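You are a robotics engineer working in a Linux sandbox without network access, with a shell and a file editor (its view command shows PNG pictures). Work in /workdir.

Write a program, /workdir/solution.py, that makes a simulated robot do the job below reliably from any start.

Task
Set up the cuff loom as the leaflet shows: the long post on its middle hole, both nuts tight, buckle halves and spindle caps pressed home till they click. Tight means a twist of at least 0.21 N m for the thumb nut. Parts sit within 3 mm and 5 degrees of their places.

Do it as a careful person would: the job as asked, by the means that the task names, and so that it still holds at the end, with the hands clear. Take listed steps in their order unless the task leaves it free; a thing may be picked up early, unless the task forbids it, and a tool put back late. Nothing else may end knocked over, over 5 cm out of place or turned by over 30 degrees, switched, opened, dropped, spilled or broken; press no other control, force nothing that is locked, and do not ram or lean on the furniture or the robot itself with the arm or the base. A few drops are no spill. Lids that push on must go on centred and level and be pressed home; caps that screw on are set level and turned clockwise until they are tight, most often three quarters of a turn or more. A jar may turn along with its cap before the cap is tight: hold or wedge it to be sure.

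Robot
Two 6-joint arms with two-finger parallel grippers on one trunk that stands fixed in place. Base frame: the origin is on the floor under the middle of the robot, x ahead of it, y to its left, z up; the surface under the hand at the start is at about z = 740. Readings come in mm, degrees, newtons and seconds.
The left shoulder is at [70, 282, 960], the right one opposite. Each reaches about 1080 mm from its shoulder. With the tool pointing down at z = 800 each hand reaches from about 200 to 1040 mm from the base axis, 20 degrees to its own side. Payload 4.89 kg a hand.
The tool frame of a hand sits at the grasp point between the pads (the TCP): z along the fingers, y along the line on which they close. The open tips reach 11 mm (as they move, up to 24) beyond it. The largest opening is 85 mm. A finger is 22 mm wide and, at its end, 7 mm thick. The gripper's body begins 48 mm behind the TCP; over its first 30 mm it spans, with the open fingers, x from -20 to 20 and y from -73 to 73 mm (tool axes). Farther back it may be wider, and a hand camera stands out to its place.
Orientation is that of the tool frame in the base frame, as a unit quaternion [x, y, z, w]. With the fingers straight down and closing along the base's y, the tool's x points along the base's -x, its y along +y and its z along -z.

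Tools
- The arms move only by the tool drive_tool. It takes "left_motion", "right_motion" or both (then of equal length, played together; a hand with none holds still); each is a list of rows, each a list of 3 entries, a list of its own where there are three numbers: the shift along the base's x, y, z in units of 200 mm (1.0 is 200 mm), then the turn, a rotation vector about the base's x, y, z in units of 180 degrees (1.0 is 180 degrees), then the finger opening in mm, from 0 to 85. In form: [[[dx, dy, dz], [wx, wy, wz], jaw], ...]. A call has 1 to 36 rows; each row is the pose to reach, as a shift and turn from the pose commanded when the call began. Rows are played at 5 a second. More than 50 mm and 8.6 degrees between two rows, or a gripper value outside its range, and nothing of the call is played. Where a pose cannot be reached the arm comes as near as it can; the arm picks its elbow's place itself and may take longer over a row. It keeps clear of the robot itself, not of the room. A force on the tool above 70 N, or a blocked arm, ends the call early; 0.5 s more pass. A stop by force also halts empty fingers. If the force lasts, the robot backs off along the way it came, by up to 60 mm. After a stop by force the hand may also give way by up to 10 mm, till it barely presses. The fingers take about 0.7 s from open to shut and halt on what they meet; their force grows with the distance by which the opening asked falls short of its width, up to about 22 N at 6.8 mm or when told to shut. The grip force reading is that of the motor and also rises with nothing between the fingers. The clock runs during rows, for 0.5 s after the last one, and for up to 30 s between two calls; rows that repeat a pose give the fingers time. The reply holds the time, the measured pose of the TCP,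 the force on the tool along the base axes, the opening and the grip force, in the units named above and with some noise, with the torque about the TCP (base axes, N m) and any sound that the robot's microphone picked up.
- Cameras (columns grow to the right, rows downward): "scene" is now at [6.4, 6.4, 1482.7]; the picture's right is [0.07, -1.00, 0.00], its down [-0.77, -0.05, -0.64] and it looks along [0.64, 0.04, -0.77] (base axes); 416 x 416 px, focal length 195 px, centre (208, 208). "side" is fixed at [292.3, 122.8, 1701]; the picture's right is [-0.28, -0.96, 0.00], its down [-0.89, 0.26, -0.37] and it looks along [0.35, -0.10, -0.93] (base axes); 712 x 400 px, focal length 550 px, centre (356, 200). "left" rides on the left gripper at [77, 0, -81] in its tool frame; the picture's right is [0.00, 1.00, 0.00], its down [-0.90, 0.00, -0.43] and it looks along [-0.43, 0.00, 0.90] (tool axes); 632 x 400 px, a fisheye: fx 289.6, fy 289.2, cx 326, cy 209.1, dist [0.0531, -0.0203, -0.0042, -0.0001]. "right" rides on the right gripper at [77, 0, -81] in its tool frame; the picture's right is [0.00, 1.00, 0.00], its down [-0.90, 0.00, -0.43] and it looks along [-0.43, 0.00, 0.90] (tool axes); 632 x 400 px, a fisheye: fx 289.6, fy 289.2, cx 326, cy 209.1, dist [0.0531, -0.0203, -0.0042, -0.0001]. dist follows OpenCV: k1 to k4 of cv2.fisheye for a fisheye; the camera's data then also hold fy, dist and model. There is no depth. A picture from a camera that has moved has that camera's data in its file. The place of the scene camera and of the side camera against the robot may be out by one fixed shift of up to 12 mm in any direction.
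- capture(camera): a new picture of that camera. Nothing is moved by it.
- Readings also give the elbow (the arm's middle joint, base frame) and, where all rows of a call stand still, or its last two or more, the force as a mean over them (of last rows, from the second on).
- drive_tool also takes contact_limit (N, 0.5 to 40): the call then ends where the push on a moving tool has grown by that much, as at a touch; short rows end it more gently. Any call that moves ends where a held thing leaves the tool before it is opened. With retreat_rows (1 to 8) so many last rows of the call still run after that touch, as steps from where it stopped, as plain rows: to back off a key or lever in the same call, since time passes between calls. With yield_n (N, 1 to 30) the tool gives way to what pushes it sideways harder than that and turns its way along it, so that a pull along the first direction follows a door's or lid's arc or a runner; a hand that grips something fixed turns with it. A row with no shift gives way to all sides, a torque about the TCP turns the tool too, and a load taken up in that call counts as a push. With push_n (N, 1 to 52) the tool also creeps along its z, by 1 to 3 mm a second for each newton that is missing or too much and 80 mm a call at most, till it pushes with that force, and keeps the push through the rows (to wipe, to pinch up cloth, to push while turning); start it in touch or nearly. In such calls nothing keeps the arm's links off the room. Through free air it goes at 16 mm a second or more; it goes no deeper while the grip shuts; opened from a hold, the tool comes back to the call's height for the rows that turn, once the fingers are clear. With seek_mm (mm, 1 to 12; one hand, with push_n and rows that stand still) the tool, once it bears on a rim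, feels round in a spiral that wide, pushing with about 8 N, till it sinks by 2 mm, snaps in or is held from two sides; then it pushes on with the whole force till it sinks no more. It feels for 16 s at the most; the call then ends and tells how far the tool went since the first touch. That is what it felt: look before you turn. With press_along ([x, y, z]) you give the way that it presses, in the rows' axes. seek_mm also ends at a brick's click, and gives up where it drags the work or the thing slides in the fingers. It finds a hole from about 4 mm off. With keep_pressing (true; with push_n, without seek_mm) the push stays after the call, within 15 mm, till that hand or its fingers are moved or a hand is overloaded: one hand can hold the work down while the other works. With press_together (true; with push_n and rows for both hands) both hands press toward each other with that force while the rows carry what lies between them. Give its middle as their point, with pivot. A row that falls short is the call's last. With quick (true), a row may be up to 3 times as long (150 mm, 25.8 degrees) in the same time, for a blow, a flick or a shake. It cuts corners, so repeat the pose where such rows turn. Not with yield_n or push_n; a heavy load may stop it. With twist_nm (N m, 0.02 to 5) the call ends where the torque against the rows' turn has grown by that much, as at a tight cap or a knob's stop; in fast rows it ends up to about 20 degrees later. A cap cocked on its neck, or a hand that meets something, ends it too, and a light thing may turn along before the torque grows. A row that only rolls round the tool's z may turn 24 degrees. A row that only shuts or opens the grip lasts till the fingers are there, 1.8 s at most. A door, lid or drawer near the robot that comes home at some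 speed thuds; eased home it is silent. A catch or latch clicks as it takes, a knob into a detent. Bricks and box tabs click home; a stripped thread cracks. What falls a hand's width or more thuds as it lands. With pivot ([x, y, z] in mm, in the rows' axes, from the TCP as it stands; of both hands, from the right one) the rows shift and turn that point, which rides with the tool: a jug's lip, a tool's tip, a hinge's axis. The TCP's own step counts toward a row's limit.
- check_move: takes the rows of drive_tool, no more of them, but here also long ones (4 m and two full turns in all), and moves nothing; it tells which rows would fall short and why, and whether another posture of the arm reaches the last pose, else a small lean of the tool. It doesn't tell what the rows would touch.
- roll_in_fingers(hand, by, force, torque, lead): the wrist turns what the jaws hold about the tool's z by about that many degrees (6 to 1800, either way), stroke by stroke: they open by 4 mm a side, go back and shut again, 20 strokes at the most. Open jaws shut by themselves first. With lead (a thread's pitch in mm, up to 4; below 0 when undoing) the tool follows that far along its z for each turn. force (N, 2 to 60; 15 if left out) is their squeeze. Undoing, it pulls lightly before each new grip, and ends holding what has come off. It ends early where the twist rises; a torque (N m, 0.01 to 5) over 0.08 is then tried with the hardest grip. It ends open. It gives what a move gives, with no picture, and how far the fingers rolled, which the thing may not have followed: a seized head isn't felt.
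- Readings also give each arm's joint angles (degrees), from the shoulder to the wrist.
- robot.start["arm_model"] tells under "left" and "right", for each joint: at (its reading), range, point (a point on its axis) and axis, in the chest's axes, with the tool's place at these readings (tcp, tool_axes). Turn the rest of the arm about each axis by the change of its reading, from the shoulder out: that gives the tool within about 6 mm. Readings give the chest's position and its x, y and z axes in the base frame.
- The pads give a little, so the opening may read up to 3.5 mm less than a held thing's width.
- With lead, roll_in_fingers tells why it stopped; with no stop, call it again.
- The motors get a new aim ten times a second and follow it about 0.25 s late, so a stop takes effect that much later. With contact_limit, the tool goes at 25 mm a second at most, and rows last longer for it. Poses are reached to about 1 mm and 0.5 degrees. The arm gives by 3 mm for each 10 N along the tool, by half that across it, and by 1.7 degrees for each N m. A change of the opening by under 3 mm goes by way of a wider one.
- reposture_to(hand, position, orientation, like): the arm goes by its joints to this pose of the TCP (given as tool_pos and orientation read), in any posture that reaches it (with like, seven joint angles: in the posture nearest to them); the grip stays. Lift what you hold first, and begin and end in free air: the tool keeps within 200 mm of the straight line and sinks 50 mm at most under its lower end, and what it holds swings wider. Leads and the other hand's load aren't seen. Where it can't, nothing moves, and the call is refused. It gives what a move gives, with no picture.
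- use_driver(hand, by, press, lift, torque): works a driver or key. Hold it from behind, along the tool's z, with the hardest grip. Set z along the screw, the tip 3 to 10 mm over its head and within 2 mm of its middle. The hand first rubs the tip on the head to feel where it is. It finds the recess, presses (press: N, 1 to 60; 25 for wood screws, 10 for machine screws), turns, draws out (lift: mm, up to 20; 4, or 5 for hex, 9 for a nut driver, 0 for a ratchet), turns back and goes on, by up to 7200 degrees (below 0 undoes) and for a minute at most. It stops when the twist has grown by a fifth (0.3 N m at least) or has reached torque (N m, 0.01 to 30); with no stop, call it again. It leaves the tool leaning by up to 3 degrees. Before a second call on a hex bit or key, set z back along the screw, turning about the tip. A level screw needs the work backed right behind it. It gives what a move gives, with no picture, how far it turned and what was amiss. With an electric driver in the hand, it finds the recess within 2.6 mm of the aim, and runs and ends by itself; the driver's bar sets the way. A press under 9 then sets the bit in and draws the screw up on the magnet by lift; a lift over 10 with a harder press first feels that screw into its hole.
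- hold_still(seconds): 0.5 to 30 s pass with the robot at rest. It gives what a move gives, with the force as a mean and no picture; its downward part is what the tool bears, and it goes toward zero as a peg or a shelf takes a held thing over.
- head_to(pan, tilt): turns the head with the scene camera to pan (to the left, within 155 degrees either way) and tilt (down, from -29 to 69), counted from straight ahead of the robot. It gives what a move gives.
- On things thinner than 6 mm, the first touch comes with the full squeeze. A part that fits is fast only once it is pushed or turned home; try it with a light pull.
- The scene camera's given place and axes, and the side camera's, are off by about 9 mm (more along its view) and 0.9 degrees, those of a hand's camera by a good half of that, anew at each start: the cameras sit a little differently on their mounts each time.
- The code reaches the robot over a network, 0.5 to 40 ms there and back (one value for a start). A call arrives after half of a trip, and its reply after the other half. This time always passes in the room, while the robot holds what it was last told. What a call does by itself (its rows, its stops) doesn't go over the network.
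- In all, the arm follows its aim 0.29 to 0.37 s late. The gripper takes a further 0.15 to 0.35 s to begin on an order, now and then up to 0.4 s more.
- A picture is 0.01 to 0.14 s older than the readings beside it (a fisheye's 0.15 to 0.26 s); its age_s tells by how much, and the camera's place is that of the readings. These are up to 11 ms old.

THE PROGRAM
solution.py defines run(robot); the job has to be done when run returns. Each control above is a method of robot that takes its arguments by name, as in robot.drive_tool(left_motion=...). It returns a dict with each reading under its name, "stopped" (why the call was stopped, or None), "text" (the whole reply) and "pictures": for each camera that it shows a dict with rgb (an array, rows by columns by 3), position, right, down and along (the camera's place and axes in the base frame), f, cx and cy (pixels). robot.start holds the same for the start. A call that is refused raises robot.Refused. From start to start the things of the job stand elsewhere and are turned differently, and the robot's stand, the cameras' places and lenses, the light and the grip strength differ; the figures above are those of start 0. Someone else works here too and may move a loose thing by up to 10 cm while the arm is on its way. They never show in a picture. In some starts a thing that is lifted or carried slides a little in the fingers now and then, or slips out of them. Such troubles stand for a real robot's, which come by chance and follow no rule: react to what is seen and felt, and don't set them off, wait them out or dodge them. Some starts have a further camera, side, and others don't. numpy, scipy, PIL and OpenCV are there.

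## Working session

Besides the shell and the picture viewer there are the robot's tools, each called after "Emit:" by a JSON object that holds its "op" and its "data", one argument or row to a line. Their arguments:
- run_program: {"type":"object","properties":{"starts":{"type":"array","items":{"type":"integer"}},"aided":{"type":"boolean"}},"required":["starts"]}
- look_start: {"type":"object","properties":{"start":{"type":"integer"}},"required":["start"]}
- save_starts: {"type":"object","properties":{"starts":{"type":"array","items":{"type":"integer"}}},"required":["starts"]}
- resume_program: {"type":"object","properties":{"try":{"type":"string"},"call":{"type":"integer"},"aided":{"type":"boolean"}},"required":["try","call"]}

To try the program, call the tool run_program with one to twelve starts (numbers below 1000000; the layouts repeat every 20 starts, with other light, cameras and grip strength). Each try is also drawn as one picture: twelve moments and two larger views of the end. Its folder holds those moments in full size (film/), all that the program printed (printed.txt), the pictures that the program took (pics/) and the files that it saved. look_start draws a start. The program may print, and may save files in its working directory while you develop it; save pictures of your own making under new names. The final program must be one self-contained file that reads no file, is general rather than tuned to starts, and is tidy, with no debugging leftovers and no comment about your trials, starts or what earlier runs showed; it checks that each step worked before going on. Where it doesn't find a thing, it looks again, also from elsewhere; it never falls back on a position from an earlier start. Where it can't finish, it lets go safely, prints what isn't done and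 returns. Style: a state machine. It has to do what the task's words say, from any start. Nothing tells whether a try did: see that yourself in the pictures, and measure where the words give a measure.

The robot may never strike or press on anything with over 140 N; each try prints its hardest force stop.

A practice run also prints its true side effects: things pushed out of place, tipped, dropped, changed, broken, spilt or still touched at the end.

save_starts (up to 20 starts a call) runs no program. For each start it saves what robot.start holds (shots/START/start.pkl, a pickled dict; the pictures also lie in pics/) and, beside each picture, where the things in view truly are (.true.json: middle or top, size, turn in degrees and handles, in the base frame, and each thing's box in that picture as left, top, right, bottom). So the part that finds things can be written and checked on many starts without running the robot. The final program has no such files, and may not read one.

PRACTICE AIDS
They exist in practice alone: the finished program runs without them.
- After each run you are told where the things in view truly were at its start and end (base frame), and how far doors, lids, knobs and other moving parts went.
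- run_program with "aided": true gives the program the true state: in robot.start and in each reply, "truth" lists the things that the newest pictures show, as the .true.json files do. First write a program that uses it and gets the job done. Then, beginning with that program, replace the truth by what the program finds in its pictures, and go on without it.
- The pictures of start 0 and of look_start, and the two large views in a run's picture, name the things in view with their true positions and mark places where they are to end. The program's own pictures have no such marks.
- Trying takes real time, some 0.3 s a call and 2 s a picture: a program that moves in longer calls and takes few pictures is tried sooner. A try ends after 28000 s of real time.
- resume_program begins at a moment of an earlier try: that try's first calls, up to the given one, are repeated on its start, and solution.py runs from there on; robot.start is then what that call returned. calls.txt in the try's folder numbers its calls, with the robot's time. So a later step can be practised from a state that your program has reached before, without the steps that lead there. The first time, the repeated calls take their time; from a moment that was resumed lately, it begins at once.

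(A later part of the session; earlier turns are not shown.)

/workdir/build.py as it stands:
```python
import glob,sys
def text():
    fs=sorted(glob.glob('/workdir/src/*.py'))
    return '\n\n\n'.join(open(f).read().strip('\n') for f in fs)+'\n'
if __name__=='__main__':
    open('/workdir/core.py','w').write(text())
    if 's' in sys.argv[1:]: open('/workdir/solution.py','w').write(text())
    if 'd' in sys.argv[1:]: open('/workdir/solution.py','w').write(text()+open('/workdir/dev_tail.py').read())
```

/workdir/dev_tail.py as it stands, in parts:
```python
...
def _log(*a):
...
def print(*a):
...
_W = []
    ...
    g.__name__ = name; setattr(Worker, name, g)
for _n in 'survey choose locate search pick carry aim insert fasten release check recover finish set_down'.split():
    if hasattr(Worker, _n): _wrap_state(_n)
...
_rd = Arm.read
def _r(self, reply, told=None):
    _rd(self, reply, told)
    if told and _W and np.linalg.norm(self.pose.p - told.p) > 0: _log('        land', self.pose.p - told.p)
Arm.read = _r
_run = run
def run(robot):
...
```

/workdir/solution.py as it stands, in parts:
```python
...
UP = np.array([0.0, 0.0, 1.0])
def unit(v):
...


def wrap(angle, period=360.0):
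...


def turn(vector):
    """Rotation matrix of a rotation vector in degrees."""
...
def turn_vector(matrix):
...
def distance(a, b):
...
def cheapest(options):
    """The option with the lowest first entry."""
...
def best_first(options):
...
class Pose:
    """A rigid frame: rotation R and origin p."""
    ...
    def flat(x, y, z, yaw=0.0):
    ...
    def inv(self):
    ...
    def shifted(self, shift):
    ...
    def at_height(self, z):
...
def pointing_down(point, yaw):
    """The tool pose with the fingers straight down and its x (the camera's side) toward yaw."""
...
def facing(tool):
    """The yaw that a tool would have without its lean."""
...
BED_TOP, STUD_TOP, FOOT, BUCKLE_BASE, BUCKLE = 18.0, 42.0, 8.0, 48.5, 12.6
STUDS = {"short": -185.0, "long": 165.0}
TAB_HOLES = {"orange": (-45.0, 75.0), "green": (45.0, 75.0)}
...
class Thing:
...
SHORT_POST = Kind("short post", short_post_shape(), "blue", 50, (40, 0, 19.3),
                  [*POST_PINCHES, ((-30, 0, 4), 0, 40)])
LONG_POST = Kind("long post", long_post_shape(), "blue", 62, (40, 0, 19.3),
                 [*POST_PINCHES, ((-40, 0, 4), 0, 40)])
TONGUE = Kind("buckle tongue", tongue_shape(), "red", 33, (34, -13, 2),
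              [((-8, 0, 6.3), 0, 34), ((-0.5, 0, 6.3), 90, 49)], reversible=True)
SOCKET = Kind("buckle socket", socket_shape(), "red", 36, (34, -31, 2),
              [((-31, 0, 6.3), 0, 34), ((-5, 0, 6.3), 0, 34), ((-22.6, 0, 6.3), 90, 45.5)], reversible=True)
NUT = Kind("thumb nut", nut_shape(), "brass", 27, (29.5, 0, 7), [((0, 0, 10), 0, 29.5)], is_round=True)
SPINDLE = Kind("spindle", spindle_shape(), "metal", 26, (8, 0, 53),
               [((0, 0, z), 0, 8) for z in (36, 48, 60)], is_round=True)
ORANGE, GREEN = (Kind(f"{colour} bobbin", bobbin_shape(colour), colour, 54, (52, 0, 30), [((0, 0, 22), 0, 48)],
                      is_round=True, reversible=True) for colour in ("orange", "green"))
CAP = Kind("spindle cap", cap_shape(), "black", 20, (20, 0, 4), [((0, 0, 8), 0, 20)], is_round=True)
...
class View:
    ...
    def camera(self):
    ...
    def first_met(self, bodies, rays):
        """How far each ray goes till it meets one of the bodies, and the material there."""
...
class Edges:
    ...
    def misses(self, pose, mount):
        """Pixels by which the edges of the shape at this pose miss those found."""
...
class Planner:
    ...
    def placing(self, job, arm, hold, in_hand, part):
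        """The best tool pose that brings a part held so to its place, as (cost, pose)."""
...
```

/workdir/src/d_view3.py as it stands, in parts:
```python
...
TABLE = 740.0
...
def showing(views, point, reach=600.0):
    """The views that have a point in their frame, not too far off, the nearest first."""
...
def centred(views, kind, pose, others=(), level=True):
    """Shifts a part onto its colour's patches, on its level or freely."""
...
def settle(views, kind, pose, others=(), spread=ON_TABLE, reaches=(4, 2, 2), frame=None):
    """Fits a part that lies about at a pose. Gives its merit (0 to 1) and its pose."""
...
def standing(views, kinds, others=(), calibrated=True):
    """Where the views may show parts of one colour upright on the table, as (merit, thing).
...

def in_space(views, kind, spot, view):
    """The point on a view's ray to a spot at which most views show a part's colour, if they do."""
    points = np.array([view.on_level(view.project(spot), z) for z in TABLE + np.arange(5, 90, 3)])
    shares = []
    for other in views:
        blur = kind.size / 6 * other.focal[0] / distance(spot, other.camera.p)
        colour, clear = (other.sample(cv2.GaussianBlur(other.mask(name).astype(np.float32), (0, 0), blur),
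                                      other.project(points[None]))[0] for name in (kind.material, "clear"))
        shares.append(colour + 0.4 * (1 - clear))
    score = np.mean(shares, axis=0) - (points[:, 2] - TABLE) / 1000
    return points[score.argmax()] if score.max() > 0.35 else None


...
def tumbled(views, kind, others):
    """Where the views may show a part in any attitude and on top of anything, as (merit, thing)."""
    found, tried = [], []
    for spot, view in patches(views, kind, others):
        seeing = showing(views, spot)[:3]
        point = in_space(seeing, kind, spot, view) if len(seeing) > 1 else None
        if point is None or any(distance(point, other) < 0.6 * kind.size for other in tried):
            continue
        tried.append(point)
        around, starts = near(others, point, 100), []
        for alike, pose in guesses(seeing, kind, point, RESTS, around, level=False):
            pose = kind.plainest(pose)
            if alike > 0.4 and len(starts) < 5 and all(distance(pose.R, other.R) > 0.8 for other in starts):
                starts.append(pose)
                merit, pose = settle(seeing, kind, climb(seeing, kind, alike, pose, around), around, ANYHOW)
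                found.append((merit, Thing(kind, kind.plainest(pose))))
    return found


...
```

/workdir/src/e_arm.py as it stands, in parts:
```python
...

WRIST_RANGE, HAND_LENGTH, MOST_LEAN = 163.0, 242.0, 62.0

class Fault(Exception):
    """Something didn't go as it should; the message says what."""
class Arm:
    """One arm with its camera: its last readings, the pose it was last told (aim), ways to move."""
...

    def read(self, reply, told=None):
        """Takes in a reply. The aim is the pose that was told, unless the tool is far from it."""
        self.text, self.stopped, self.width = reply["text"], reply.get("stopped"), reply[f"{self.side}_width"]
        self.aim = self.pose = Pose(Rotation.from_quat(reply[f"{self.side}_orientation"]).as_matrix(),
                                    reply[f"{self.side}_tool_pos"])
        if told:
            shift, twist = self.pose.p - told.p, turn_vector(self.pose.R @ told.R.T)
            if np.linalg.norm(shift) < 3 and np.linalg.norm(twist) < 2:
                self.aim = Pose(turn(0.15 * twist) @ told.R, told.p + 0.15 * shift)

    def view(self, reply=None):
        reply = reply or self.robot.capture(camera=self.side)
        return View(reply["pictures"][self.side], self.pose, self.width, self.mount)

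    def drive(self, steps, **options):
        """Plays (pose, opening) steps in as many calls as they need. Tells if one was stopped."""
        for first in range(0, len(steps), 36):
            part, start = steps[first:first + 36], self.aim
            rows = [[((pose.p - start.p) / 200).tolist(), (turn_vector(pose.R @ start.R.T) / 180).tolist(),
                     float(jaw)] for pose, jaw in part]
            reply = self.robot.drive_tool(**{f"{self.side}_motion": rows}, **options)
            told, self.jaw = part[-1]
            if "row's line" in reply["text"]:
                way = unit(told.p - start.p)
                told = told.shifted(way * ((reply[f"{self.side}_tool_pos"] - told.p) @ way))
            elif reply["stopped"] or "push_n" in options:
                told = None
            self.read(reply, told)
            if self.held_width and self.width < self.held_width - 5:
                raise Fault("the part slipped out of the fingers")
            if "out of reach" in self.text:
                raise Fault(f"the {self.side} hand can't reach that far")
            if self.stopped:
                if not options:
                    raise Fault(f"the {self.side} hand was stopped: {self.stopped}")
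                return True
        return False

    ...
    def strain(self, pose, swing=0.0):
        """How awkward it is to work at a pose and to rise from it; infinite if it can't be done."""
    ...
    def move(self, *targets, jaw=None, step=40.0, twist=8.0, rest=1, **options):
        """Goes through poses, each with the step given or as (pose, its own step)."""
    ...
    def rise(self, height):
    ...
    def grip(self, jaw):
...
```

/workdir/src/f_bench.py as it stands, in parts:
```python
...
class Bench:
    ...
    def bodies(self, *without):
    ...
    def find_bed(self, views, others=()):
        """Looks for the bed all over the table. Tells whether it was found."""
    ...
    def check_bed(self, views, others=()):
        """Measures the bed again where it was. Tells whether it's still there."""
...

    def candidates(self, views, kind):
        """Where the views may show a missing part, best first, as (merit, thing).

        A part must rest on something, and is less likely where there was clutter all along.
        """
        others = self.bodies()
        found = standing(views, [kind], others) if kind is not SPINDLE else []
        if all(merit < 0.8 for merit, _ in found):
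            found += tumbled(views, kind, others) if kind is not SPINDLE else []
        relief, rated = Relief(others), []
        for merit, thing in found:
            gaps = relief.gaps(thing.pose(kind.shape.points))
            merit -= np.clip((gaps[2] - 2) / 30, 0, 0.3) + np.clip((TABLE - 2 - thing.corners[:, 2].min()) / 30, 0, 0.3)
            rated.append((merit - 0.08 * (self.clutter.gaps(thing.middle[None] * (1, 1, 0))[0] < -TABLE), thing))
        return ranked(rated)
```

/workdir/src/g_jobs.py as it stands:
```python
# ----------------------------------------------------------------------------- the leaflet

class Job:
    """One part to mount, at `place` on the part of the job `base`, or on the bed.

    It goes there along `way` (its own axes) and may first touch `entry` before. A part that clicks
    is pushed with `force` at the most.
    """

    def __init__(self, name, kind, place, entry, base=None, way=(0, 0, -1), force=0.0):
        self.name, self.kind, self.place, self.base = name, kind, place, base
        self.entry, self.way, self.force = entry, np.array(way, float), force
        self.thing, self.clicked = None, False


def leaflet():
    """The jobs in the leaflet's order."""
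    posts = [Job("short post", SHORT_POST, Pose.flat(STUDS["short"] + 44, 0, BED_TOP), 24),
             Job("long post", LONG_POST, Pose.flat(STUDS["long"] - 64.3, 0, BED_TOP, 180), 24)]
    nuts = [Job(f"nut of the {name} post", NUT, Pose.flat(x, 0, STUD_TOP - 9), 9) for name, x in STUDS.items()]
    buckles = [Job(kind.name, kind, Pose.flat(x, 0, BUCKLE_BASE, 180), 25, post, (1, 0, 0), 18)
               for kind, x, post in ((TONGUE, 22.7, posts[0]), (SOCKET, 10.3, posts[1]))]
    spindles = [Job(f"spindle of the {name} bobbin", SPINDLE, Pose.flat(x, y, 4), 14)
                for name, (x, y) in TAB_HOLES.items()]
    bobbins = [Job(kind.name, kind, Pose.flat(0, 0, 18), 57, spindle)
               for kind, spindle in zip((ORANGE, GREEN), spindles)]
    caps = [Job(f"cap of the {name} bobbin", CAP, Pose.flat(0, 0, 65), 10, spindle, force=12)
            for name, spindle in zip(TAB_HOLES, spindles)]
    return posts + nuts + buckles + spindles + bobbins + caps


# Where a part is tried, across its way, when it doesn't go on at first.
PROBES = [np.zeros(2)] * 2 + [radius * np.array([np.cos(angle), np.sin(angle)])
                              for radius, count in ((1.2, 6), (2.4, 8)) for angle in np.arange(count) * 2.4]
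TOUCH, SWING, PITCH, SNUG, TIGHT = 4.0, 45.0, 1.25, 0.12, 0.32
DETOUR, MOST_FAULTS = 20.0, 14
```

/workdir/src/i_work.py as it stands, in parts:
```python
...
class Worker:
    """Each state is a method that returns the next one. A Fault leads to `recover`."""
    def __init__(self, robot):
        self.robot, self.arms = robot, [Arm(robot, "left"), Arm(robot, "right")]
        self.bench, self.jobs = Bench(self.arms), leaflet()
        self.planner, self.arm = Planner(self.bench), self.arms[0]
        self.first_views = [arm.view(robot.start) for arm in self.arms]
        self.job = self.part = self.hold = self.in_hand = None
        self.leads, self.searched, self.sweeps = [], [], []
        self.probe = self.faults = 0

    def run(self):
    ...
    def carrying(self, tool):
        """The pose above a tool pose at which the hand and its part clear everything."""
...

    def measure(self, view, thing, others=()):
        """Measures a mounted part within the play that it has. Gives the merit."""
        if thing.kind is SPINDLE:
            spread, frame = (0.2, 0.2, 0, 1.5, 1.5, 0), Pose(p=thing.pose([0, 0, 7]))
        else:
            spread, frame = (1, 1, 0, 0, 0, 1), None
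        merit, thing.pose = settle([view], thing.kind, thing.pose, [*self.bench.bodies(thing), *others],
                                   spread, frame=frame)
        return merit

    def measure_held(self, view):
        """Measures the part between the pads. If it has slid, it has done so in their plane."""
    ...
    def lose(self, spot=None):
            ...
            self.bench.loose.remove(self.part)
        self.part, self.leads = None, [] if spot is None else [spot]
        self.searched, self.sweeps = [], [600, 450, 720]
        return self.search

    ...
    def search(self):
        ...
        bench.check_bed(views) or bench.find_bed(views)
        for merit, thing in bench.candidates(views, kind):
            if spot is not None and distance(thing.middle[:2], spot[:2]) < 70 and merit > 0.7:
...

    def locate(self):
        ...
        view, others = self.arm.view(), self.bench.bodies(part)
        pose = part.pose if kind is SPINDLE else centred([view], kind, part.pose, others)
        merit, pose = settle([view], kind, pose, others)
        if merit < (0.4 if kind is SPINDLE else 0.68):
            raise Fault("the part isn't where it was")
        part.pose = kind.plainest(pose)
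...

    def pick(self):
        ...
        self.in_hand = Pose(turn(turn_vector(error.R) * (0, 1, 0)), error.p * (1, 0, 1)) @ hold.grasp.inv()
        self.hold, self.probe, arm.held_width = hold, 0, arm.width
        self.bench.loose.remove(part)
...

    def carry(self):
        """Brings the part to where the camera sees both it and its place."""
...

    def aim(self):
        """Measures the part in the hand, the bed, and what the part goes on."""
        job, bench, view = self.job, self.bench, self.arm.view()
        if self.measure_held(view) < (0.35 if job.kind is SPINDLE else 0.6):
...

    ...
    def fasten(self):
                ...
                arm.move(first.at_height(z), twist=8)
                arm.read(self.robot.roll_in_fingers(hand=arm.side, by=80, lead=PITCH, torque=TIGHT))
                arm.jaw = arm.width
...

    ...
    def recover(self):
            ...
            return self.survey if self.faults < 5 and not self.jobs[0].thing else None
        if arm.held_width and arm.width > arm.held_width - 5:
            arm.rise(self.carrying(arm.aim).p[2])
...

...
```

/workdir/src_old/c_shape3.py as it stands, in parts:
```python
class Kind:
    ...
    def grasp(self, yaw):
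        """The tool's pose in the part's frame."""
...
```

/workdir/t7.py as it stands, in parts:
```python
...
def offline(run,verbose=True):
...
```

View /workdir/tmp/a.png

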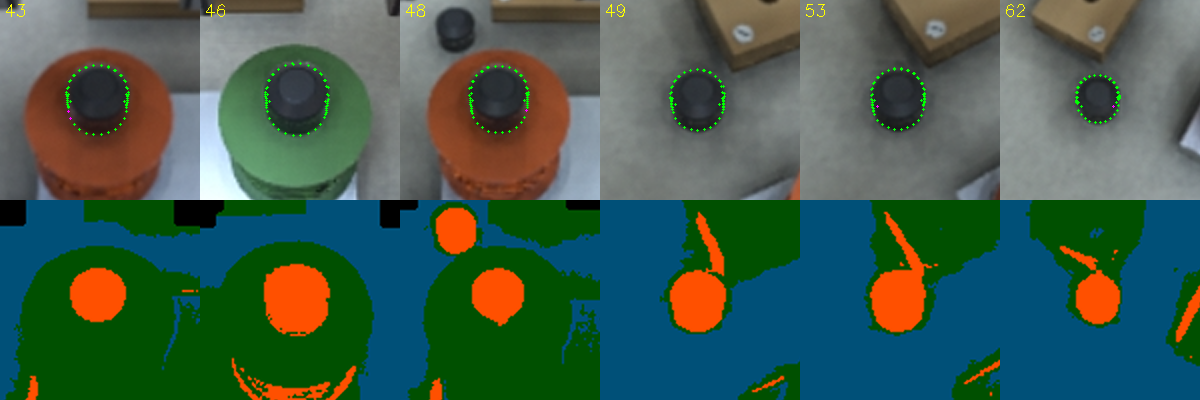

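```bash
cd /workdir && python3 - <<'EOF'
def sub(p,old,new,end=None):
    s=open(p).read()
    assert old in s,(p,old)
    if end is not None:
        i=s.index(old);j=s.index(end,i);s=s[:i]+new+s[j:]
    else: s=s.replace(old,new,1)
    open(p,'w').write(s)
# ---- arm
sub('src/e_arm.py','WRIST_RANGE, HAND_LENGTH, MOST_LEAN = 163.0, 242.0, 62.0','WRIST_RANGE, HAND_LENGTH, MOST_LEAN, GIVE = 163.0, 242.0, 62.0, 0.15')
sub('src/e_arm.py','    def read(self, reply, told=None):','''    def read(self, reply, path=()):
        """Takes in the reply to a move along a path of poses.

        The aim is where the path ended or was cut short, unless the unloaded tool is far from it.
        """
        self.text, self.stopped, self.width = reply["text"], reply.get("stopped"), reply[f"{self.side}_width"]
        self.pose = Pose(Rotation.from_quat(reply[f"{self.side}_orientation"]).as_matrix(),
                         reply[f"{self.side}_tool_pos"])
        force, along = np.array(reply[f"{self.side}_force"]), self.pose.R[:, 2]
        self.aim = self.pose.shifted(-GIVE * (force + along * (force @ along)))
        if path and "row's line" in self.text:
            i = max(1, np.argmin([distance(pose.p, self.aim.p) for pose in path]))
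            way = unit(path[i].p - path[i - 1].p)
            told = path[i].shifted(way * ((self.aim.p - path[i].p) @ way))
        elif path and not self.stopped:
            told = path[-1]
        else:
            return
        shift, twist = self.aim.p - told.p, turn_vector(self.aim.R @ told.R.T)
        if np.linalg.norm(shift) < 3.5 and np.linalg.norm(twist) < 2:
            self.aim = Pose(turn(0.15 * twist) @ told.R, told.p + 0.15 * shift)

''','    def view(self')
sub('src/e_arm.py','            told, self.jaw = part[-1]','''            self.read(reply, [] if "push_n" in options else [start] + [pose for pose, _ in part])
            self.jaw = part[-1][1]
            if self.held_width and (self.width < self.held_width - 5 or "left the tool" in self.text):
                self.held_width = None
                raise Fault("the part slipped out of the fingers")
''','            if "out of reach"')
# ---- jobs
open('src/g_jobs.py','w').write('''# ----------------------------------------------------------------------------- the leaflet

TOUCH, SWING, PITCH, SNUG, TIGHT = 4.0, 45.0, 1.25, 0.12, 0.32
DETOUR, MOST_TRIES, MOST_FAULTS = 20.0, 24, 14


class Job:
    """One part to mount, at `place` on the part of the job `base`, or on the bed.

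    It goes there along `way` (its own axes), with its point `tip` entering `entry` before, and is
    pushed home with `force`.
    """

    def __init__(self, name, kind, place, entry, force, base=None, tip=(0, 0, 0), way=(0, 0, -1), clicks=False):
        self.name, self.kind, self.place, self.base = name, kind, place, base
        self.entry, self.force, self.tip, self.clicks = entry, force, tip, clicks
        self.axes = np.array([way, (0, 1, 0), np.cross(way, (0, 1, 0))], float)
        self.thing = None


def leaflet():
    """The jobs in the leaflet's order."""
    posts = [Job(kind.name, kind, Pose.flat(x, 0, BED_TOP, yaw) @ Pose(p=(hole, 0, 0)), 24, 10, tip=(-hole, 0, 0))
             for kind, x, yaw, hole in zip((SHORT_POST, LONG_POST), STUDS.values(), (0, 180), (44, 64.3))]
    nuts = [Job(f"nut of the {name} post", NUT, Pose.flat(x, 0, STUD_TOP - 9), 9, 6) for name, x in STUDS.items()]
    buckles = [Job(kind.name, kind, Pose.flat(x, 0, BUCKLE_BASE, 180), 25, 16, post, (tip, 0, BUCKLE / 2), (1, 0, 0),
                   clicks=True)
               for kind, x, tip, post in zip((TONGUE, SOCKET), (22.7, 10.3), (24, 0), posts)]
    spindles = [Job(f"spindle of the {name} bobbin", SPINDLE, Pose.flat(x, y, 4), 14, 7)
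                for name, (x, y) in TAB_HOLES.items()]
    bobbins = [Job(kind.name, kind, Pose.flat(0, 0, 18), 57, 8, spindle)
               for kind, spindle in zip((ORANGE, GREEN), spindles)]
    caps = [Job(f"cap of the {name} bobbin", CAP, Pose.flat(0, 0, 65), 10, 12, spindle, clicks=True)
            for name, spindle in zip(TAB_HOLES, spindles)]
    return posts + nuts + buckles + spindles + bobbins + caps


def likeliest(misses):
    """Where, across its way, a part is most likely to enter after it didn't at these offsets."""
    offsets = np.array(list(product(np.arange(-4, 4.1, 0.25), repeat=2)))
    odds = -2 * np.log1p((offsets ** 2).sum(1))
    for miss in misses:
        odds -= 3 * np.exp(-2 * ((offsets - miss) ** 2).sum(1))
    return offsets[odds.argmax()]
''')
# ---- worker
p='src/i_work.py'
sub(p,'''        self.leads, self.searched, self.sweeps = [], [], []
        self.probe = self.faults = 0
''','''        self.leads, self.searched, self.sweeps, self.misses = [], [], [], []
        self.faults = self.tries = 0
''')
sub(p,'    def measure(self, view','''    def gap(self):
        """From the held part's tip to its place: how far along the part's way, and across it."""
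        job, home = self.job, self.planner.home(self.job)
        return job.axes @ home.R.T @ (home(job.tip) - (self.arm.pose @ self.in_hand)(job.tip))

    def along(self, *gap):
        """The shift in the base frame for one along and across the part's way."""
        return self.planner.home(self.job).R @ self.job.axes[:len(gap)].T @ gap

    def measure(self, view''')
sub(p,'        pose = part.pose if kind is SPINDLE else centred','''        starts = [part.pose] if kind is SPINDLE else [part.pose, centred([view], kind, part.pose, others)]
        merit, pose = best_first(settle([view], kind, start, others) for start in starts)[0]
        if merit < (0.4 if kind is SPINDLE else 0.68):
            self.planner.failed.append(tool)
''','            raise Fault("the part isn\'t where')
sub(p,'        self.hold, self.probe, arm.held_width','''        self.hold, self.misses, self.tries, arm.held_width = hold, [], 0, arm.width
        self.bench.loose.remove(part)
        failed.pop()
        short, *across = self.gap()
        skew = turn_vector(self.planner.home(self.job).R.T @ part.pose.R) * (1, 1, not part.kind.is_round)
        if -10 < short < self.job.entry - 3 and np.hypot(*across) < 3 and np.linalg.norm(skew) < 10:
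            return self.press
        arm.rise(self.carrying(arm.aim).p[2])
        return self.carry if hold.direct else self.set_down

''','    def carry(self)')
sub(p,'''        job, bench, view = self.job, self.bench, self.arm.view()''','''        job, bench, view, before = self.job, self.bench, self.arm.view(), self.in_hand
        if self.measure_held(view) < (0.35 if job.kind is SPINDLE else 0.6):
            raise Fault("the part isn't held as it should be")
        if distance(self.in_hand(job.tip), before(job.tip)) > 2:
            self.misses = []
        if not bench.check_bed([view], [self.part.body]):
            if bench.find_bed([view], [self.part.body]):
                return self.carry
            raise Fault("the bed isn't where it was")
        if job.base:
            self.measure(view, job.base.thing, [self.part.body])
        return self.approach

    def approach(self):
        """Brings the part to just before the mouth of its place."""
        arm, job, home = self.arm, self.job, self.planner.home(self.job)
        tool = cheapest((distance(pose.R, arm.aim.R), pose)
                        for pose in (home @ spin @ self.in_hand.inv() for spin in job.kind.turns))[1]
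        back, ready = (tool.shifted(self.along(-job.entry - gap)) for gap in (9, 3.5))
        arm.move(back.at_height(max(arm.aim.p[2], back.p[2])))
        if arm.move(back, (ready, 2), step=5, contact_limit=TOUCH) and self.gap()[0] > job.entry + 3:
            return self.withdraw
        return self.feel

    def feel(self):
        """Tries with a light touch whether the part enters, each time at the likeliest spot."""
        arm, job = self.arm, self.job
        start = arm.aim.shifted(self.along(*0.8 * (self.gap() + (-job.entry - 3, *likeliest(self.misses)))))
        touched = arm.move((start, 3), start.shifted(self.along(9.5)), step=1.5, rest=0, contact_limit=TOUCH)
        if touched and job.kind is SPINDLE and self.tries % 3 == 2 and self.gap()[0] > job.entry - 3.5:
            arm.drive([(arm.aim, 0)], push_n=job.force, seek_mm=4, press_along=self.along(1).tolist())
        short, *across = self.gap()
        if short < job.entry - 3.5 or "snap" in arm.text:
            return self.press
        self.misses.append(-np.array(across))
        if self.tries % 6 == 5:
            return self.withdraw
        self.tries += 1
        arm.move(arm.aim.shifted(self.along(min(short - job.entry, 0) - 3)), step=2)
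        return self.feel

    def press(self):
        """Pushes the part home: till it clicks, or till it bears at its full depth."""
        arm, job, bore = self.arm, self.job, 0
        for _ in range(3):
            if job.clicks and "snap" in arm.text:
                break
            rest = max(self.gap()[0], 0)
            if arm.move((arm.aim.shifted(self.along(max(rest - 3, 0))), 3), arm.aim.shifted(self.along(rest + 6)),
                        step=1.5, contact_limit=job.force):
                bore += self.gap()[0] < 2
            if bore > job.clicks:
                break
        if bore > job.clicks or job.clicks and "snap" in arm.text:
            return self.fasten if job.kind is NUT else self.release
        print(f"{job.name}: stopped {self.gap()[0]:.1f} mm short of its place")
        return self.withdraw

    def withdraw(self):
        """Takes the part back out, to measure everything again."""
        arm = self.arm
        arm.move(arm.aim.shifted(self.along(min(self.gap()[0] - self.job.entry, 0) - 6)), step=3)
        arm.rise(self.carrying(arm.aim).p[2])
        self.tries += 6 - self.tries % 6
        if self.tries >= MOST_TRIES:
            raise Fault("it doesn't go on")
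        return self.carry

    def fasten(self):
        """Runs the nut down stroke by stroke, then twists it tight."""
        arm, home, wide, narrow = self.arm, self.planner.home(self.job), 38, 26
        yaw = facing(arm.aim) + wrap(home.yaw - facing(arm.aim), 180)
        z = home.p[2] + min(self.gap()[0], 0)
        arm.grip(wide)
        for _ in range(16):
            height = max(z, TABLE + BED_TOP + FOOT) + NUT.holds[0].grasp.p[2]
            first = pointing_down((*home.p[:2], height), yaw + SWING)
            arm.move(first, jaw=wide)
            rolls = [arm.aim @ Pose.flat(0, 0, 0, angle) for angle in np.linspace(0, 2 * SWING, 5)]
            stroke = [(pose, narrow) for pose in rolls + rolls[-1:]] + [(pose, wide) for pose in rolls[::-1] + rolls[:1]]
            z -= 3 * 2 * SWING / 360 * PITCH
            if arm.drive(3 * stroke, twist_nm=SNUG):
                arm.grip(wide)
                arm.move(first)
''','                arm.read(self.robot.roll_in_fingers')
sub(p,'''        if arm.held_width and arm.width > arm.held_width - 5:''','''        if arm.held_width:''')
# ---- search
p='src/d_view3.py'
sub(p,'def in_space(views','''def in_space(views, kind, spot, view, others):
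    """The point on a view's ray to a spot at which most views show a part's colour, if they do."""
    ray = unit(spot - view.camera.p)
    far = min(view.first_met(others, ray[None])[0][0], (TABLE - view.camera.p[2]) / ray[2])
    points = view.camera.p + (far - np.arange(8, 90, 3))[:, None] * ray
''','    shares = []')
sub(p,'in_space(seeing, kind, spot, view)','in_space(seeing, kind, spot, view, others)')
sub('src/f_bench.py','    def candidates(self, views, kind):','''    def candidates(self, views, kind, hints):
        """Where the views may show a missing part, best first, as (merit, thing).

        A part must rest on something, and is less likely where there was clutter all along.
        """
        others, found = self.bodies(), []
        for hint in hints:
            merit, pose = settle(showing(views, hint.p)[:3] or views, kind, hint, others, (1, 1, 3, 1, 1, 1))
            found.append((merit, Thing(kind, pose)))
        found += standing(views, [kind], others) if kind is not SPINDLE else []
''','        if all(merit < 0.8')
p='src/i_work.py'
sub(p,'bench.candidates(views, kind)','bench.candidates(views, kind, [self.planner.home(self.job), *self.hints])')
sub(p,'''        self.part, self.leads = None, [] if spot is None else [spot]''','''        self.hints = [self.part.pose] if self.part else []
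        self.part, self.leads = None, [] if spot is None else [spot]''')
sub(p,'self.leads, self.searched, self.sweeps, self.misses = [], [], [], []','self.hints, self.leads, self.searched, self.sweeps, self.misses = [], [], [], [], []')
# ---- harness
p='dev_tail.py'
sub(p,"'survey choose locate search pick carry aim insert fasten release check recover finish set_down'","'survey choose locate search pick carry aim approach feel press withdraw fasten release check recover finish set_down'")
sub(p,'def _r(self, reply, told=None):','''def _r(self, reply, path=()):
    _rd(self, reply, path)
    if path and _W:
        w = _W[0]
        _log('        land', self.pose.p - self.aim.p, *(['gap', w.gap()] if w.in_hand and w.job and w.job not in _DONE and self is w.arm and np.linalg.norm(w.gap()) < 70 else []))
Arm.read = _r
_DONE = []
if 'drop' in _MODE:
    import random as _rnd
    _dropped = set(); _carry, _finish, _check = Worker.carry, Worker.finish, Worker.check
    def carry(self):
        if self.job.name in _dropped or (_ONLY and not any(n in self.job.name for n in _ONLY)): return _carry(self)
        _dropped.add(self.job.name); arm = self.arm
        rnd = _rnd.Random(int(_NOW['t'] * 100))
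        tool = self.planner.placing(self.job, arm, self.hold, self.in_hand, self.part)[1]
        t = rnd.choice([0.0, rnd.random(), rnd.random(), rnd.uniform(0.7, 1)])
        p = arm.aim.p + t * (self.carrying(tool).p - arm.aim.p); way = unit((tool.p - arm.aim.p) * (1, 1, 0))
        goal = Pose(arm.aim.R @ turn([0, rnd.choice([0, 0, 10, 20, -15]), 0]), p - 10 * way)
        if np.isinf(arm.strain(goal)): goal = arm.aim
        arm.move(goal, step=30); arm.held_width = None
        arm.move(goal.shifted(way * rnd.choice([0, 40, 60])), jaw=self.hold.opening, step=20, rest=3)
        arm.pose = goal.shifted(20 * way)
        raise Fault('FORCED DROP')
    def finish(self):
        if self.job and not self.job.thing:
            print('GIVING UP', self.job.name); j = self.job
            self.jobs = [x for x in self.jobs if x is not j and x.base is not j]; self.faults = 0; self.part = None
            return self.choose
        return _finish(self)
    def check(self):
        if self.job.kind is NUT: self.part.pose = self.planner.home(self.job)
        return _check(self)
    Worker.carry, Worker.finish, Worker.check = carry, finish, check
    Worker.fasten = lambda self: self.release
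    MOST_FAULTS = 6
''','_run = run')
sub('build.py',"    if 'd' in sys.argv[1:]: open('/workdir/solution.py','w').write(text()+open('/workdir/dev_tail.py').read())",
"    if 'd' in sys.argv[1:]: open('/workdir/solution.py','w').write(text()+'\\n_MODE = %r; _ONLY = %r\\n'%(sys.argv[2:],[a[5:] for a in sys.argv if a.startswith('only=')])+open('/workdir/dev_tail.py').read())")
EOF
python3 build.py && cat > t12.py <<'EOF'
from t7 import *
w,V,R=offline('018_start44');b=w.bench
post=[t for t in b.loose if t.kind is LONG_POST][0];b.loose.remove(post)
sp=[t for t in b.loose if t.kind is SHORT_POST][0];b.loose.remove(sp);sp.pose=w.planner.home(w.jobs[0]);b.mounted.append(sp)
for ks in ((15,16,17),(18,19,20,21)):
    vs=[V[k] for k in ks]
    t0=time.time()
    for m,t in b.candidates(vs,LONG_POST,[w.planner.home(w.jobs[1])]): print('%.2f'%m,t.middle,t.pose.yaw,t.pose.tilt)
    print(time.time()-t0)
EOF
python3 t12.py
```

```text
survey 48.3s [array([ 0.68,  2.3 , -4.65,  0.4 ,  0.19,  0.05]), array([-5.82, -1.27, -0.19,  0.09, -0.27, -0.1 ])] ['long pos', 'short po', 'orange b', 'green bo', 'buckle t', 'buckle s', 'thumb nu', 'thumb nu', 'spindle ', 'spindle ', 'spindle', 'spindle']
0.86 [519.94  54.82 787.96] 90.77582851987195 0.20774298559294707
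0.16 [520.68 -27.99 784.92] 90.2809632778894 1.6248504152577452
11.529217958450317
0.54 [521.6   48.26 775.26] 90.00255465771494 10.485148637041569
0.24 [519.77 -26.67 788.73] 89.60153205732475 1.0159931134011726
5.5019190311431885
```

```bash
cd /workdir && cat > ed.py <<'EOF'
def sub(p,old,new,end=None):
    p=p if '/' in p or p.endswith('.py') else f'/workdir/src/{p}.py'
    s=open(p).read()
    assert old in s,(p,old)
    if end is not None:
        i=s.index(old);j=s.index(end,i);s=s[:i]+new+s[j:]
    else: s=s.replace(old,new,1)
    open(p,'w').write(s)
EOF
python3 - <<'EOF'
from ed import sub
sub('i_work','    def press(self):','''    def press(self):
        """Pushes the part home: till it clicks or bears at full depth (twice, if it should click)."""
        arm, job, signs = self.arm, self.job, int("snap" in self.arm.text)
        for _ in range(3):
            rest = max(self.gap()[0], 0)
            near_home, beyond = (arm.aim.shifted(self.along(way)) for way in (max(rest - 3, 0), rest + 5))
            touched = arm.move((near_home, 3), beyond, step=1.5, contact_limit=job.force)
            signs += (touched and self.gap()[0] < 2) + 2 * ("snap" in arm.text)
            if signs > job.clicks:
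                return self.fasten if job.kind is NUT else self.release
        print(f"{job.name}: stopped {self.gap()[0]:.1f} mm short of its place")
        return self.withdraw

''','    def withdraw')
EOF
python3 build.py d drop && python3 -c "import solution" && rm -f log.txt
```

```text
(no output)
```

Emit:
{"op": "run_program", "data": {
  "starts": [48,49,50,51,52,53],
  "aided": true
}}

```text
start 48: the program ran to its end; ended at 1231 s after 447 calls; force stops 0; side effects: none; picture: runs/019_start48/film.png
truly, at the start (base frame, mm): cuff loom bed middle [554.0, -50.0, 761.0], turned -90.0 degrees; short post middle [621.0, -247.0, 770.0], turned 85.0 degrees; long post middle [669.0, 121.0, 770.0], turned -92.0 degrees; bobbin spindle middle [698.0, -24.0, 781.0], turned 90.0 degrees; orange bobbin middle [428.0, 194.0, 762.0], turned 113.0 degrees; bobbin spindle middle [698.0, -76.0, 781.0], turned 90.0 degrees; green bobbin middle [749.0, -266.0, 762.0], turned -164.0 degrees; red buckle tongue middle [523.0, -324.0, 746.0], turned -17.0 degrees; red buckle socket middle [525.0, 269.0, 746.0], turned -155.0 degrees; thumb nut middle [592.0, 259.0, 747.0], turned -3.0 degrees; thumb nut middle [423.0, -163.0, 747.0], turned 37.0 degrees; spindle cap middle [753.0, 71.0, 749.0], turned -55.0 degrees; spindle cap middle [311.0, -179.0, 749.0], turned 14.0 degrees; pin block middle [523.0, -460.0, 752.0], turned -78.0 degrees; guide plate middle [628.0, -450.0, 745.0], turned -98.0 degrees; ball post middle [643.0, -535.0, 756.0], turned -90.0 degrees
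truly, at the end (base frame, mm): cuff loom bed middle [553.0, -50.0, 761.0], turned -90.0 degrees; short post middle [529.0, 65.0, 791.0], turned 0.0 degrees; long post middle [521.0, -182.0, 788.0], turned -89.0 degrees; bobbin spindle middle [583.0, -99.0, 795.0], turned 92.0 degrees; orange bobbin middle [428.0, 194.0, 762.0], turned 113.0 degrees; bobbin spindle middle [725.0, -61.0, 757.0], turned 121.0 degrees; green bobbin middle [749.0, -266.0, 762.0], turned -164.0 degrees; red buckle tongue middle [523.0, -324.0, 746.0], turned -17.0 degrees; red buckle socket middle [340.0, -2.0, 746.0], turned -100.0 degrees; thumb nut middle [523.0, 135.0, 781.0], turned -158.0 degrees; thumb nut middle [521.0, -215.0, 781.0], turned 111.0 degrees; spindle cap middle [753.0, 71.0, 749.0], turned -55.0 degrees; spindle cap middle [311.0, -179.0, 749.0], turned 14.0 degrees; teal tier middle [443.0, 550.0, 761.0], turned -86.0 degrees; purple sample bracelet middle [422.0, 427.0, 749.0], turned 132.0 degrees; pin block middle [523.0, -460.0, 752.0], turned -78.0 degrees
t124 short post: FORCED DROP
t256 short post: the short post is nowhere to be seen
t256 GIVING UP short post
t292 long post: FORCED DROP
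t384 nut of the short post: FORCED DROP
t457 nut of the long post: FORCED DROP
t524 nut of the long post: the right hand can't reach that far
t698 nut of the long post: it doesn't go on
t792 buckle socket: FORCED DROP
t828 buckle socket: the fingers met something on their way to the part
t861 buckle socket: the fingers met something on their way to the part
t894 buckle socket: the fingers met something on their way to the part
t927 buckle socket: the fingers met something on their way to the part
t988 GIVING UP buckle socket
t1008 spindle of the orange bobbin: FORCED DROP
t1107 spindle of the orange bobbin: the spindle is nowhere to be seen
t1107 GIVING UP spindle of the orange bobbin
t1127 spindle of the green bobbin: FORCED DROP
t1225 spindle of the green bobbin: the spindle is nowhere to be seen
t1225 GIVING UP spindle of the green bobbin
real 1493 s, sim 1231 s, calls 447, pics 122

start 49: the program ran to its end; ended at 1113 s after 397 calls; force stops 0; side effects: none; picture: runs/019_start49/film.png
truly, at the start (base frame, mm): cuff loom bed middle [654.0, 50.0, 761.0], turned -90.0 degrees; short post middle [721.0, -114.0, 770.0], turned 89.0 degrees; long post middle [760.0, 191.0, 770.0], turned -89.0 degrees; bobbin spindle middle [798.0, 76.0, 781.0], turned 90.0 degrees; orange bobbin middle [794.0, -122.0, 762.0], turned -84.0 degrees; bobbin spindle middle [798.0, 24.0, 781.0], turned 90.0 degrees; green bobbin middle [444.0, -162.0, 762.0], turned -47.0 degrees; red buckle tongue middle [621.0, -271.0, 746.0], turned -14.0 degrees; red buckle socket middle [696.0, 310.0, 746.0], turned -175.0 degrees; thumb nut middle [738.0, 367.0, 747.0], turned -119.0 degrees; thumb nut middle [540.0, -66.0, 747.0], turned -73.0 degrees; spindle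 cap middle [819.0, 183.0, 749.0], turned -178.0 degrees; spindle cap middle [546.0, -295.0, 749.0], turned -152.0 degrees; pin block middle [623.0, -360.0, 752.0], turned -78.0 degrees; guide plate middle [728.0, -350.0, 745.0], turned -98.0 degrees; white sample bracelet middle [644.0, 523.0, 749.0], turned -58.0 degrees
truly, at the end (base frame, mm): cuff loom bed middle [654.0, 50.0, 761.0], turned -90.0 degrees; short post middle [623.0, 208.0, 788.0], turned 88.0 degrees; long post middle [623.0, -82.0, 788.0], turned -89.0 degrees; bobbin spindle middle [746.0, -17.0, 747.0], turned -1.0 degrees; orange bobbin middle [794.0, -122.0, 762.0], turned -84.0 degrees; bobbin spindle middle [715.0, 24.0, 762.0], turned 91.0 degrees; green bobbin middle [444.0, -162.0, 762.0], turned -47.0 degrees; red buckle tongue middle [623.0, 167.0, 812.0], turned 169.0 degrees; red buckle socket middle [623.0, -18.0, 813.0], turned 164.0 degrees; thumb nut middle [623.0, 235.0, 773.0], turned -104.0 degrees; thumb nut middle [623.0, -115.0, 781.0], turned -140.0 degrees; spindle cap middle [819.0, 183.0, 749.0], turned -178.0 degrees; spindle cap middle [546.0, -295.0, 749.0], turned -152.0 degrees; pink tier middle [398.0, 530.0, 761.0], turned -103.0 degrees; purple sample bracelet middle [522.0, 527.0, 749.0], turned 132.0 degrees; yellow sample bracelet middle [406.0, 653.0, 749.0], turned -128.0 degrees
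t69 survey: the close pictures don't show the parts where the overview did
t192 short post: FORCED DROP
t363 long post: FORCED DROP
t449 nut of the short post: FORCED DROP
t529 nut of the long post: FORCED DROP
t600 buckle tongue: FORCED DROP
t739 buckle socket: FORCED DROP
t889 spindle of the orange bobbin: FORCED DROP
t984 spindle of the orange bobbin: the spindle is nowhere to be seen
t984 GIVING UP spindle of the orange bobbin
t1012 spindle of the green bobbin: FORCED DROP
t1107 spindle of the green bobbin: the spindle is nowhere to be seen
t1107 GIVING UP spindle of the green bobbin
real 1363 s, sim 1113 s, calls 397, pics 112

start 50: the program ran to its end; ended at 963 s after 370 calls; force stops 0; side effects: none; picture: runs/019_start50/film.png
truly, at the start (base frame, mm): cuff loom bed middle [469.0, 95.0, 761.0], turned -85.0 degrees; short post middle [617.0, -119.0, 770.0], turned 79.0 degrees; long post middle [670.0, 308.0, 770.0], turned -86.0 degrees; bobbin spindle middle [698.0, 126.0, 781.0], turned 90.0 degrees; orange bobbin middle [672.0, -20.0, 762.0], turned -76.0 degrees; bobbin spindle middle [698.0, 74.0, 781.0], turned 90.0 degrees; green bobbin middle [748.0, -106.0, 762.0], turned -16.0 degrees; red buckle tongue middle [569.0, -201.0, 746.0], turned 8.0 degrees; red buckle socket middle [408.0, 370.0, 746.0], turned -173.0 degrees; thumb nut middle [679.0, 479.0, 747.0], turned 178.0 degrees; thumb nut middle [635.0, -228.0, 747.0], turned 25.0 degrees; spindle cap middle [501.0, 441.0, 749.0], turned -33.0 degrees; spindle cap middle [680.0, -136.0, 749.0], turned 89.0 degrees; white sample bracelet middle [544.0, 573.0, 749.0], turned -58.0 degrees; pin block middle [523.0, -310.0, 752.0], turned -78.0 degrees;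 guide plate middle [628.0, -300.0, 745.0], turned -98.0 degrees
truly, at the end (base frame, mm): cuff loom bed middle [469.0, 95.0, 761.0], turned -85.0 degrees; short post middle [424.0, 250.0, 788.0], turned 94.0 degrees; long post middle [449.0, -39.0, 788.0], turned -84.0 degrees; bobbin spindle middle [516.0, 143.0, 795.0], turned 90.0 degrees; orange bobbin middle [672.0, -20.0, 762.0], turned -76.0 degrees; bobbin spindle middle [709.0, 128.0, 763.0], turned -158.0 degrees; green bobbin middle [748.0, -106.0, 762.0], turned -16.0 degrees; red buckle tongue middle [427.0, 209.0, 812.0], turned -161.0 degrees; red buckle socket middle [444.0, 25.0, 812.0], turned -151.0 degrees; thumb nut middle [421.0, 277.0, 773.0], turned -62.0 degrees; thumb nut middle [453.0, -72.0, 781.0], turned 162.0 degrees; spindle cap middle [501.0, 441.0, 749.0], turned -33.0 degrees; spindle cap middle [680.0, -136.0, 749.0], turned 89.0 degrees; frame pin middle [515.0, -592.0, 801.0], turned 90.0 degrees; frame pin middle [550.0, -611.0, 801.0], turned 90.0 degrees; purple sample bracelet middle [422.0, 577.0, 749.0], turned 132.0 degrees
t122 short post: FORCED DROP
t200 long post: FORCED DROP
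t277 nut of the short post: FORCED DROP
t305 nut of the short post: the fingers closed to 0 mm, not on the part
t347 nut of the short post: the fingers closed to 16 mm, not on the part
t437 nut of the long post: FORCED DROP
t516 buckle tongue: FORCED DROP
t601 buckle socket: FORCED DROP
t741 spindle of the orange bobbin: FORCED DROP
t836 spindle of the orange bobbin: the spindle is nowhere to be seen
t836 GIVING UP spindle of the orange bobbin
t863 spindle of the green bobbin: FORCED DROP
t957 spindle of the green bobbin: the spindle is nowhere to be seen
t957 GIVING UP spindle of the green bobbin
real 1240 s, sim 963 s, calls 370, pics 100

start 51: the program ran to its end; ended at 1008 s after 380 calls; force stops 0; side effects: none; picture: runs/019_start51/film.png
truly, at the start (base frame, mm): cuff loom bed middle [654.0, -100.0, 761.0], turned -90.0 degrees; short post middle [754.0, -302.0, 770.0], turned 70.0 degrees; long post middle [725.0, 58.0, 770.0], turned -87.0 degrees; bobbin spindle middle [798.0, -74.0, 781.0], turned 90.0 degrees; orange bobbin middle [749.0, 208.0, 762.0], turned 7.0 degrees; bobbin spindle middle [798.0, -126.0, 781.0], turned 90.0 degrees; green bobbin middle [866.0, -355.0, 762.0], turned 13.0 degrees; red buckle tongue middle [679.0, -424.0, 746.0], turned -6.0 degrees; red buckle socket middle [656.0, 160.0, 746.0], turned -173.0 degrees; thumb nut middle [811.0, 123.0, 747.0], turned 1.0 degrees; thumb nut middle [396.0, -198.0, 747.0], turned 85.0 degrees; spindle cap middle [821.0, 187.0, 749.0], turned 56.0 degrees; spindle cap middle [536.0, -338.0, 749.0], turned -122.0 degrees; pin block middle [623.0, -510.0, 752.0], turned -78.0 degrees; guide plate middle [728.0, -500.0, 745.0], turned -98.0 degrees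; ball post middle [743.0, -585.0, 756.0], turned -90.0 degrees
truly, at the end (base frame, mm): cuff loom bed middle [654.0, -100.0, 761.0], turned -90.0 degrees; short post middle [623.0, 59.0, 788.0], turned 89.0 degrees; long post middle [623.0, -232.0, 788.0], turned -89.0 degrees; bobbin spindle middle [713.0, -133.0, 795.0], turned 89.0 degrees; orange bobbin middle [749.0, 208.0, 762.0], turned 7.0 degrees; bobbin spindle middle [835.0, -198.0, 747.0], turned 139.0 degrees; green bobbin middle [866.0, -355.0, 762.0], turned 13.0 degrees; red buckle tongue middle [623.0, 18.0, 812.0], turned 2.0 degrees; red buckle socket middle [623.0, -167.0, 812.0], turned -77.0 degrees; thumb nut middle [623.0, -265.0, 781.0], turned 92.0 degrees; thumb nut middle [623.0, 86.0, 773.0], turned -33.0 degrees; spindle cap middle [821.0, 187.0, 749.0], turned 56.0 degrees; spindle cap middle [536.0, -338.0, 749.0], turned -122.0 degrees; yellow sample bracelet middle [406.0, 503.0, 749.0], turned -128.0 degrees; teal tier middle [543.0, 500.0, 761.0], turned -86.0 degrees; pink tier middle [398.0, 380.0, 761.0], turned -102.0 degrees
t70 survey: the close pictures don't show the parts where the overview did
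t198 short post: FORCED DROP
t274 long post: FORCED DROP
t419 nut of the short post: FORCED DROP
t515 nut of the long post: FORCED DROP
t592 buckle tongue: FORCED DROP
t716 buckle socket: FORCED DROP
t789 spindle of the orange bobbin: FORCED DROP
t886 spindle of the orange bobbin: the spindle is nowhere to be seen
t886 GIVING UP spindle of the orange bobbin
t906 spindle of the green bobbin: FORCED DROP
t1002 spindle of the green bobbin: the spindle is nowhere to be seen
t1002 GIVING UP spindle of the green bobbin
real 1296 s, sim 1008 s, calls 380, pics 107

start 52: the program ran to its end; ended at 1186 s after 426 calls; force stops 0; side effects: none; picture: runs/019_start52/film.png
truly, at the start (base frame, mm): cuff loom bed middle [579.0, 61.0, 761.0], turned -85.0 degrees; short post middle [721.0, -130.0, 770.0], turned 81.0 degrees; long post middle [735.0, 174.0, 770.0], turned -81.0 degrees; bobbin spindle middle [798.0, 76.0, 781.0], turned 90.0 degrees; orange bobbin middle [817.0, 218.0, 762.0], turned 115.0 degrees; bobbin spindle middle [798.0, 24.0, 781.0], turned 90.0 degrees; green bobbin middle [704.0, -227.0, 762.0], turned -176.0 degrees; red buckle tongue middle [625.0, -263.0, 746.0], turned -20.0 degrees; red buckle socket middle [571.0, 371.0, 746.0], turned -166.0 degrees; thumb nut middle [740.0, 300.0, 747.0], turned -165.0 degrees; thumb nut middle [553.0, -228.0, 747.0], turned -129.0 degrees; spindle cap middle [651.0, 316.0, 749.0], turned -160.0 degrees; spindle cap middle [811.0, -86.0, 749.0], turned -170.0 degrees; white sample bracelet middle [644.0, 523.0, 749.0], turned -58.0 degrees; pin block middle [623.0, -360.0, 752.0], turned -78.0 degrees; guide plate middle [728.0, -350.0, 745.0], turned -98.0 degrees
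truly, at the end (base frame, mm): cuff loom bed middle [578.0, 61.0, 761.0], turned -85.0 degrees; short post middle [534.0, 216.0, 788.0], turned 94.0 degrees; long post middle [558.0, -74.0, 788.0], turned -84.0 degrees; bobbin spindle middle [674.0, 92.0, 755.0], turned 89.0 degrees; orange bobbin middle [817.0, 218.0, 762.0], turned 115.0 degrees; bobbin spindle middle [842.0, 24.0, 757.0], turned 81.0 degrees; green bobbin middle [703.0, -226.0, 762.0], turned -178.0 degrees; red buckle tongue middle [538.0, 175.0, 812.0], turned -172.0 degrees; red buckle socket middle [553.0, -10.0, 813.0], turned -120.0 degrees; thumb nut middle [532.0, 242.0, 773.0], turned 118.0 degrees; thumb nut middle [561.0, -106.0, 781.0], turned 39.0 degrees; spindle cap middle [651.0, 316.0, 749.0], turned -160.0 degrees; spindle cap middle [811.0, -86.0, 749.0], turned -170.0 degrees; pink tier middle [398.0, 530.0, 761.0], turned -103.0 degrees; purple sample bracelet middle [522.0, 527.0, 749.0], turned 132.0 degrees; yellow sample bracelet middle [406.0, 653.0, 749.0], turned -128.0 degrees
t71 survey: the close pictures don't show the parts where the overview did
t140 survey: the close pictures don't show the parts where the overview did
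t264 short post: FORCED DROP
t349 long post: FORCED DROP
t443 nut of the short post: FORCED DROP
t548 nut of the long post: FORCED DROP
t618 buckle tongue: FORCED DROP
t756 buckle socket: FORCED DROP
t966 spindle of the orange bobbin: FORCED DROP
t1059 spindle of the orange bobbin: the spindle is nowhere to be seen
t1059 GIVING UP spindle of the orange bobbin
t1087 spindle of the green bobbin: FORCED DROP
t1180 spindle of the green bobbin: the spindle is nowhere to be seen
t1180 GIVING UP spindle of the green bobbin
real 1427 s, sim 1186 s, calls 426, pics 120

start 53: the program ran to its end; ended at 1120 s after 419 calls; force stops 0; side effects: none; picture: runs/019_start53/film.png
truly, at the start (base frame, mm): cuff loom bed middle [554.0, -50.0, 761.0], turned -90.0 degrees; short post middle [619.0, -207.0, 770.0], turned 93.0 degrees; long post middle [644.0, 176.0, 770.0], turned -89.0 degrees; bobbin spindle middle [698.0, -24.0, 781.0], turned 90.0 degrees; orange bobbin middle [717.0, 55.0, 762.0], turned -34.0 degrees; bobbin spindle middle [698.0, -76.0, 781.0], turned 90.0 degrees; green bobbin middle [722.0, -138.0, 762.0], turned -36.0 degrees; red buckle tongue middle [497.0, -333.0, 746.0], turned -5.0 degrees; red buckle socket middle [480.0, 231.0, 746.0], turned -168.0 degrees; thumb nut middle [337.0, -6.0, 747.0], turned -122.0 degrees; thumb nut middle [739.0, -300.0, 747.0], turned -152.0 degrees; spindle cap middle [777.0, 157.0, 749.0], turned 74.0 degrees; spindle cap middle [670.0, -217.0, 749.0], turned 0.0 degrees; pin block middle [523.0, -460.0, 752.0], turned -78.0 degrees; guide plate middle [628.0, -450.0, 745.0], turned -98.0 degrees; ball post middle [643.0, -535.0, 756.0], turned -90.0 degrees
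truly, at the end (base frame, mm): cuff loom bed middle [554.0, -50.0, 761.0], turned -90.0 degrees; short post middle [523.0, 108.0, 788.0], turned 89.0 degrees; long post middle [718.0, 157.0, 760.0], turned 168.0 degrees; bobbin spindle middle [576.0, -97.0, 766.0], turned 95.0 degrees; orange bobbin middle [717.0, 55.0, 762.0], turned -34.0 degrees; bobbin spindle middle [567.0, 15.0, 767.0], turned 66.0 degrees; green bobbin middle [722.0, -138.0, 762.0], turned -36.0 degrees; red buckle tongue middle [523.0, 68.0, 812.0], turned 1.0 degrees; red buckle socket middle [480.0, 231.0, 746.0], turned -168.0 degrees; thumb nut middle [523.0, 135.0, 773.0], turned -157.0 degrees; thumb nut middle [523.0, -215.0, 765.0], turned -158.0 degrees; spindle cap middle [777.0, 157.0, 749.0], turned 74.0 degrees; spindle cap middle [670.0, -217.0, 749.0], turned 0.0 degrees; teal tier middle [443.0, 550.0, 761.0], turned -86.0 degrees; pin block middle [523.0, -460.0, 752.0], turned -78.0 degrees; purple sample bracelet middle [421.0, 427.0, 749.0], turned 132.0 degrees
t127 short post: FORCED DROP
t213 long post: FORCED DROP
t278 long post: the left hand can't reach that far
t282 long post: the left hand can't reach that far
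t287 long post: the left hand can't reach that far
t291 long post: the left hand can't reach that far
t295 long post: the left hand can't reach that far
t298 GIVING UP long post
t319 nut of the short post: FORCED DROP
t397 nut of the long post: the part slipped out of the fingers
t443 nut of the long post: the part slipped out of the fingers
t650 nut of the long post: it doesn't go on
t739 nut of the long post: the part isn't in its place
t743 GIVING UP nut of the long post
t764 buckle tongue: FORCED DROP
t897 spindle of the orange bobbin: FORCED DROP
t996 spindle of the orange bobbin: the spindle is nowhere to be seen
t996 GIVING UP spindle of the orange bobbin
t1016 spindle of the green bobbin: FORCED DROP
t1114 spindle of the green bobbin: the spindle is nowhere to be seen
t1114 GIVING UP spindle of the green bobbin
real 1402 s, sim 1120 s, calls 419, pics 103
```

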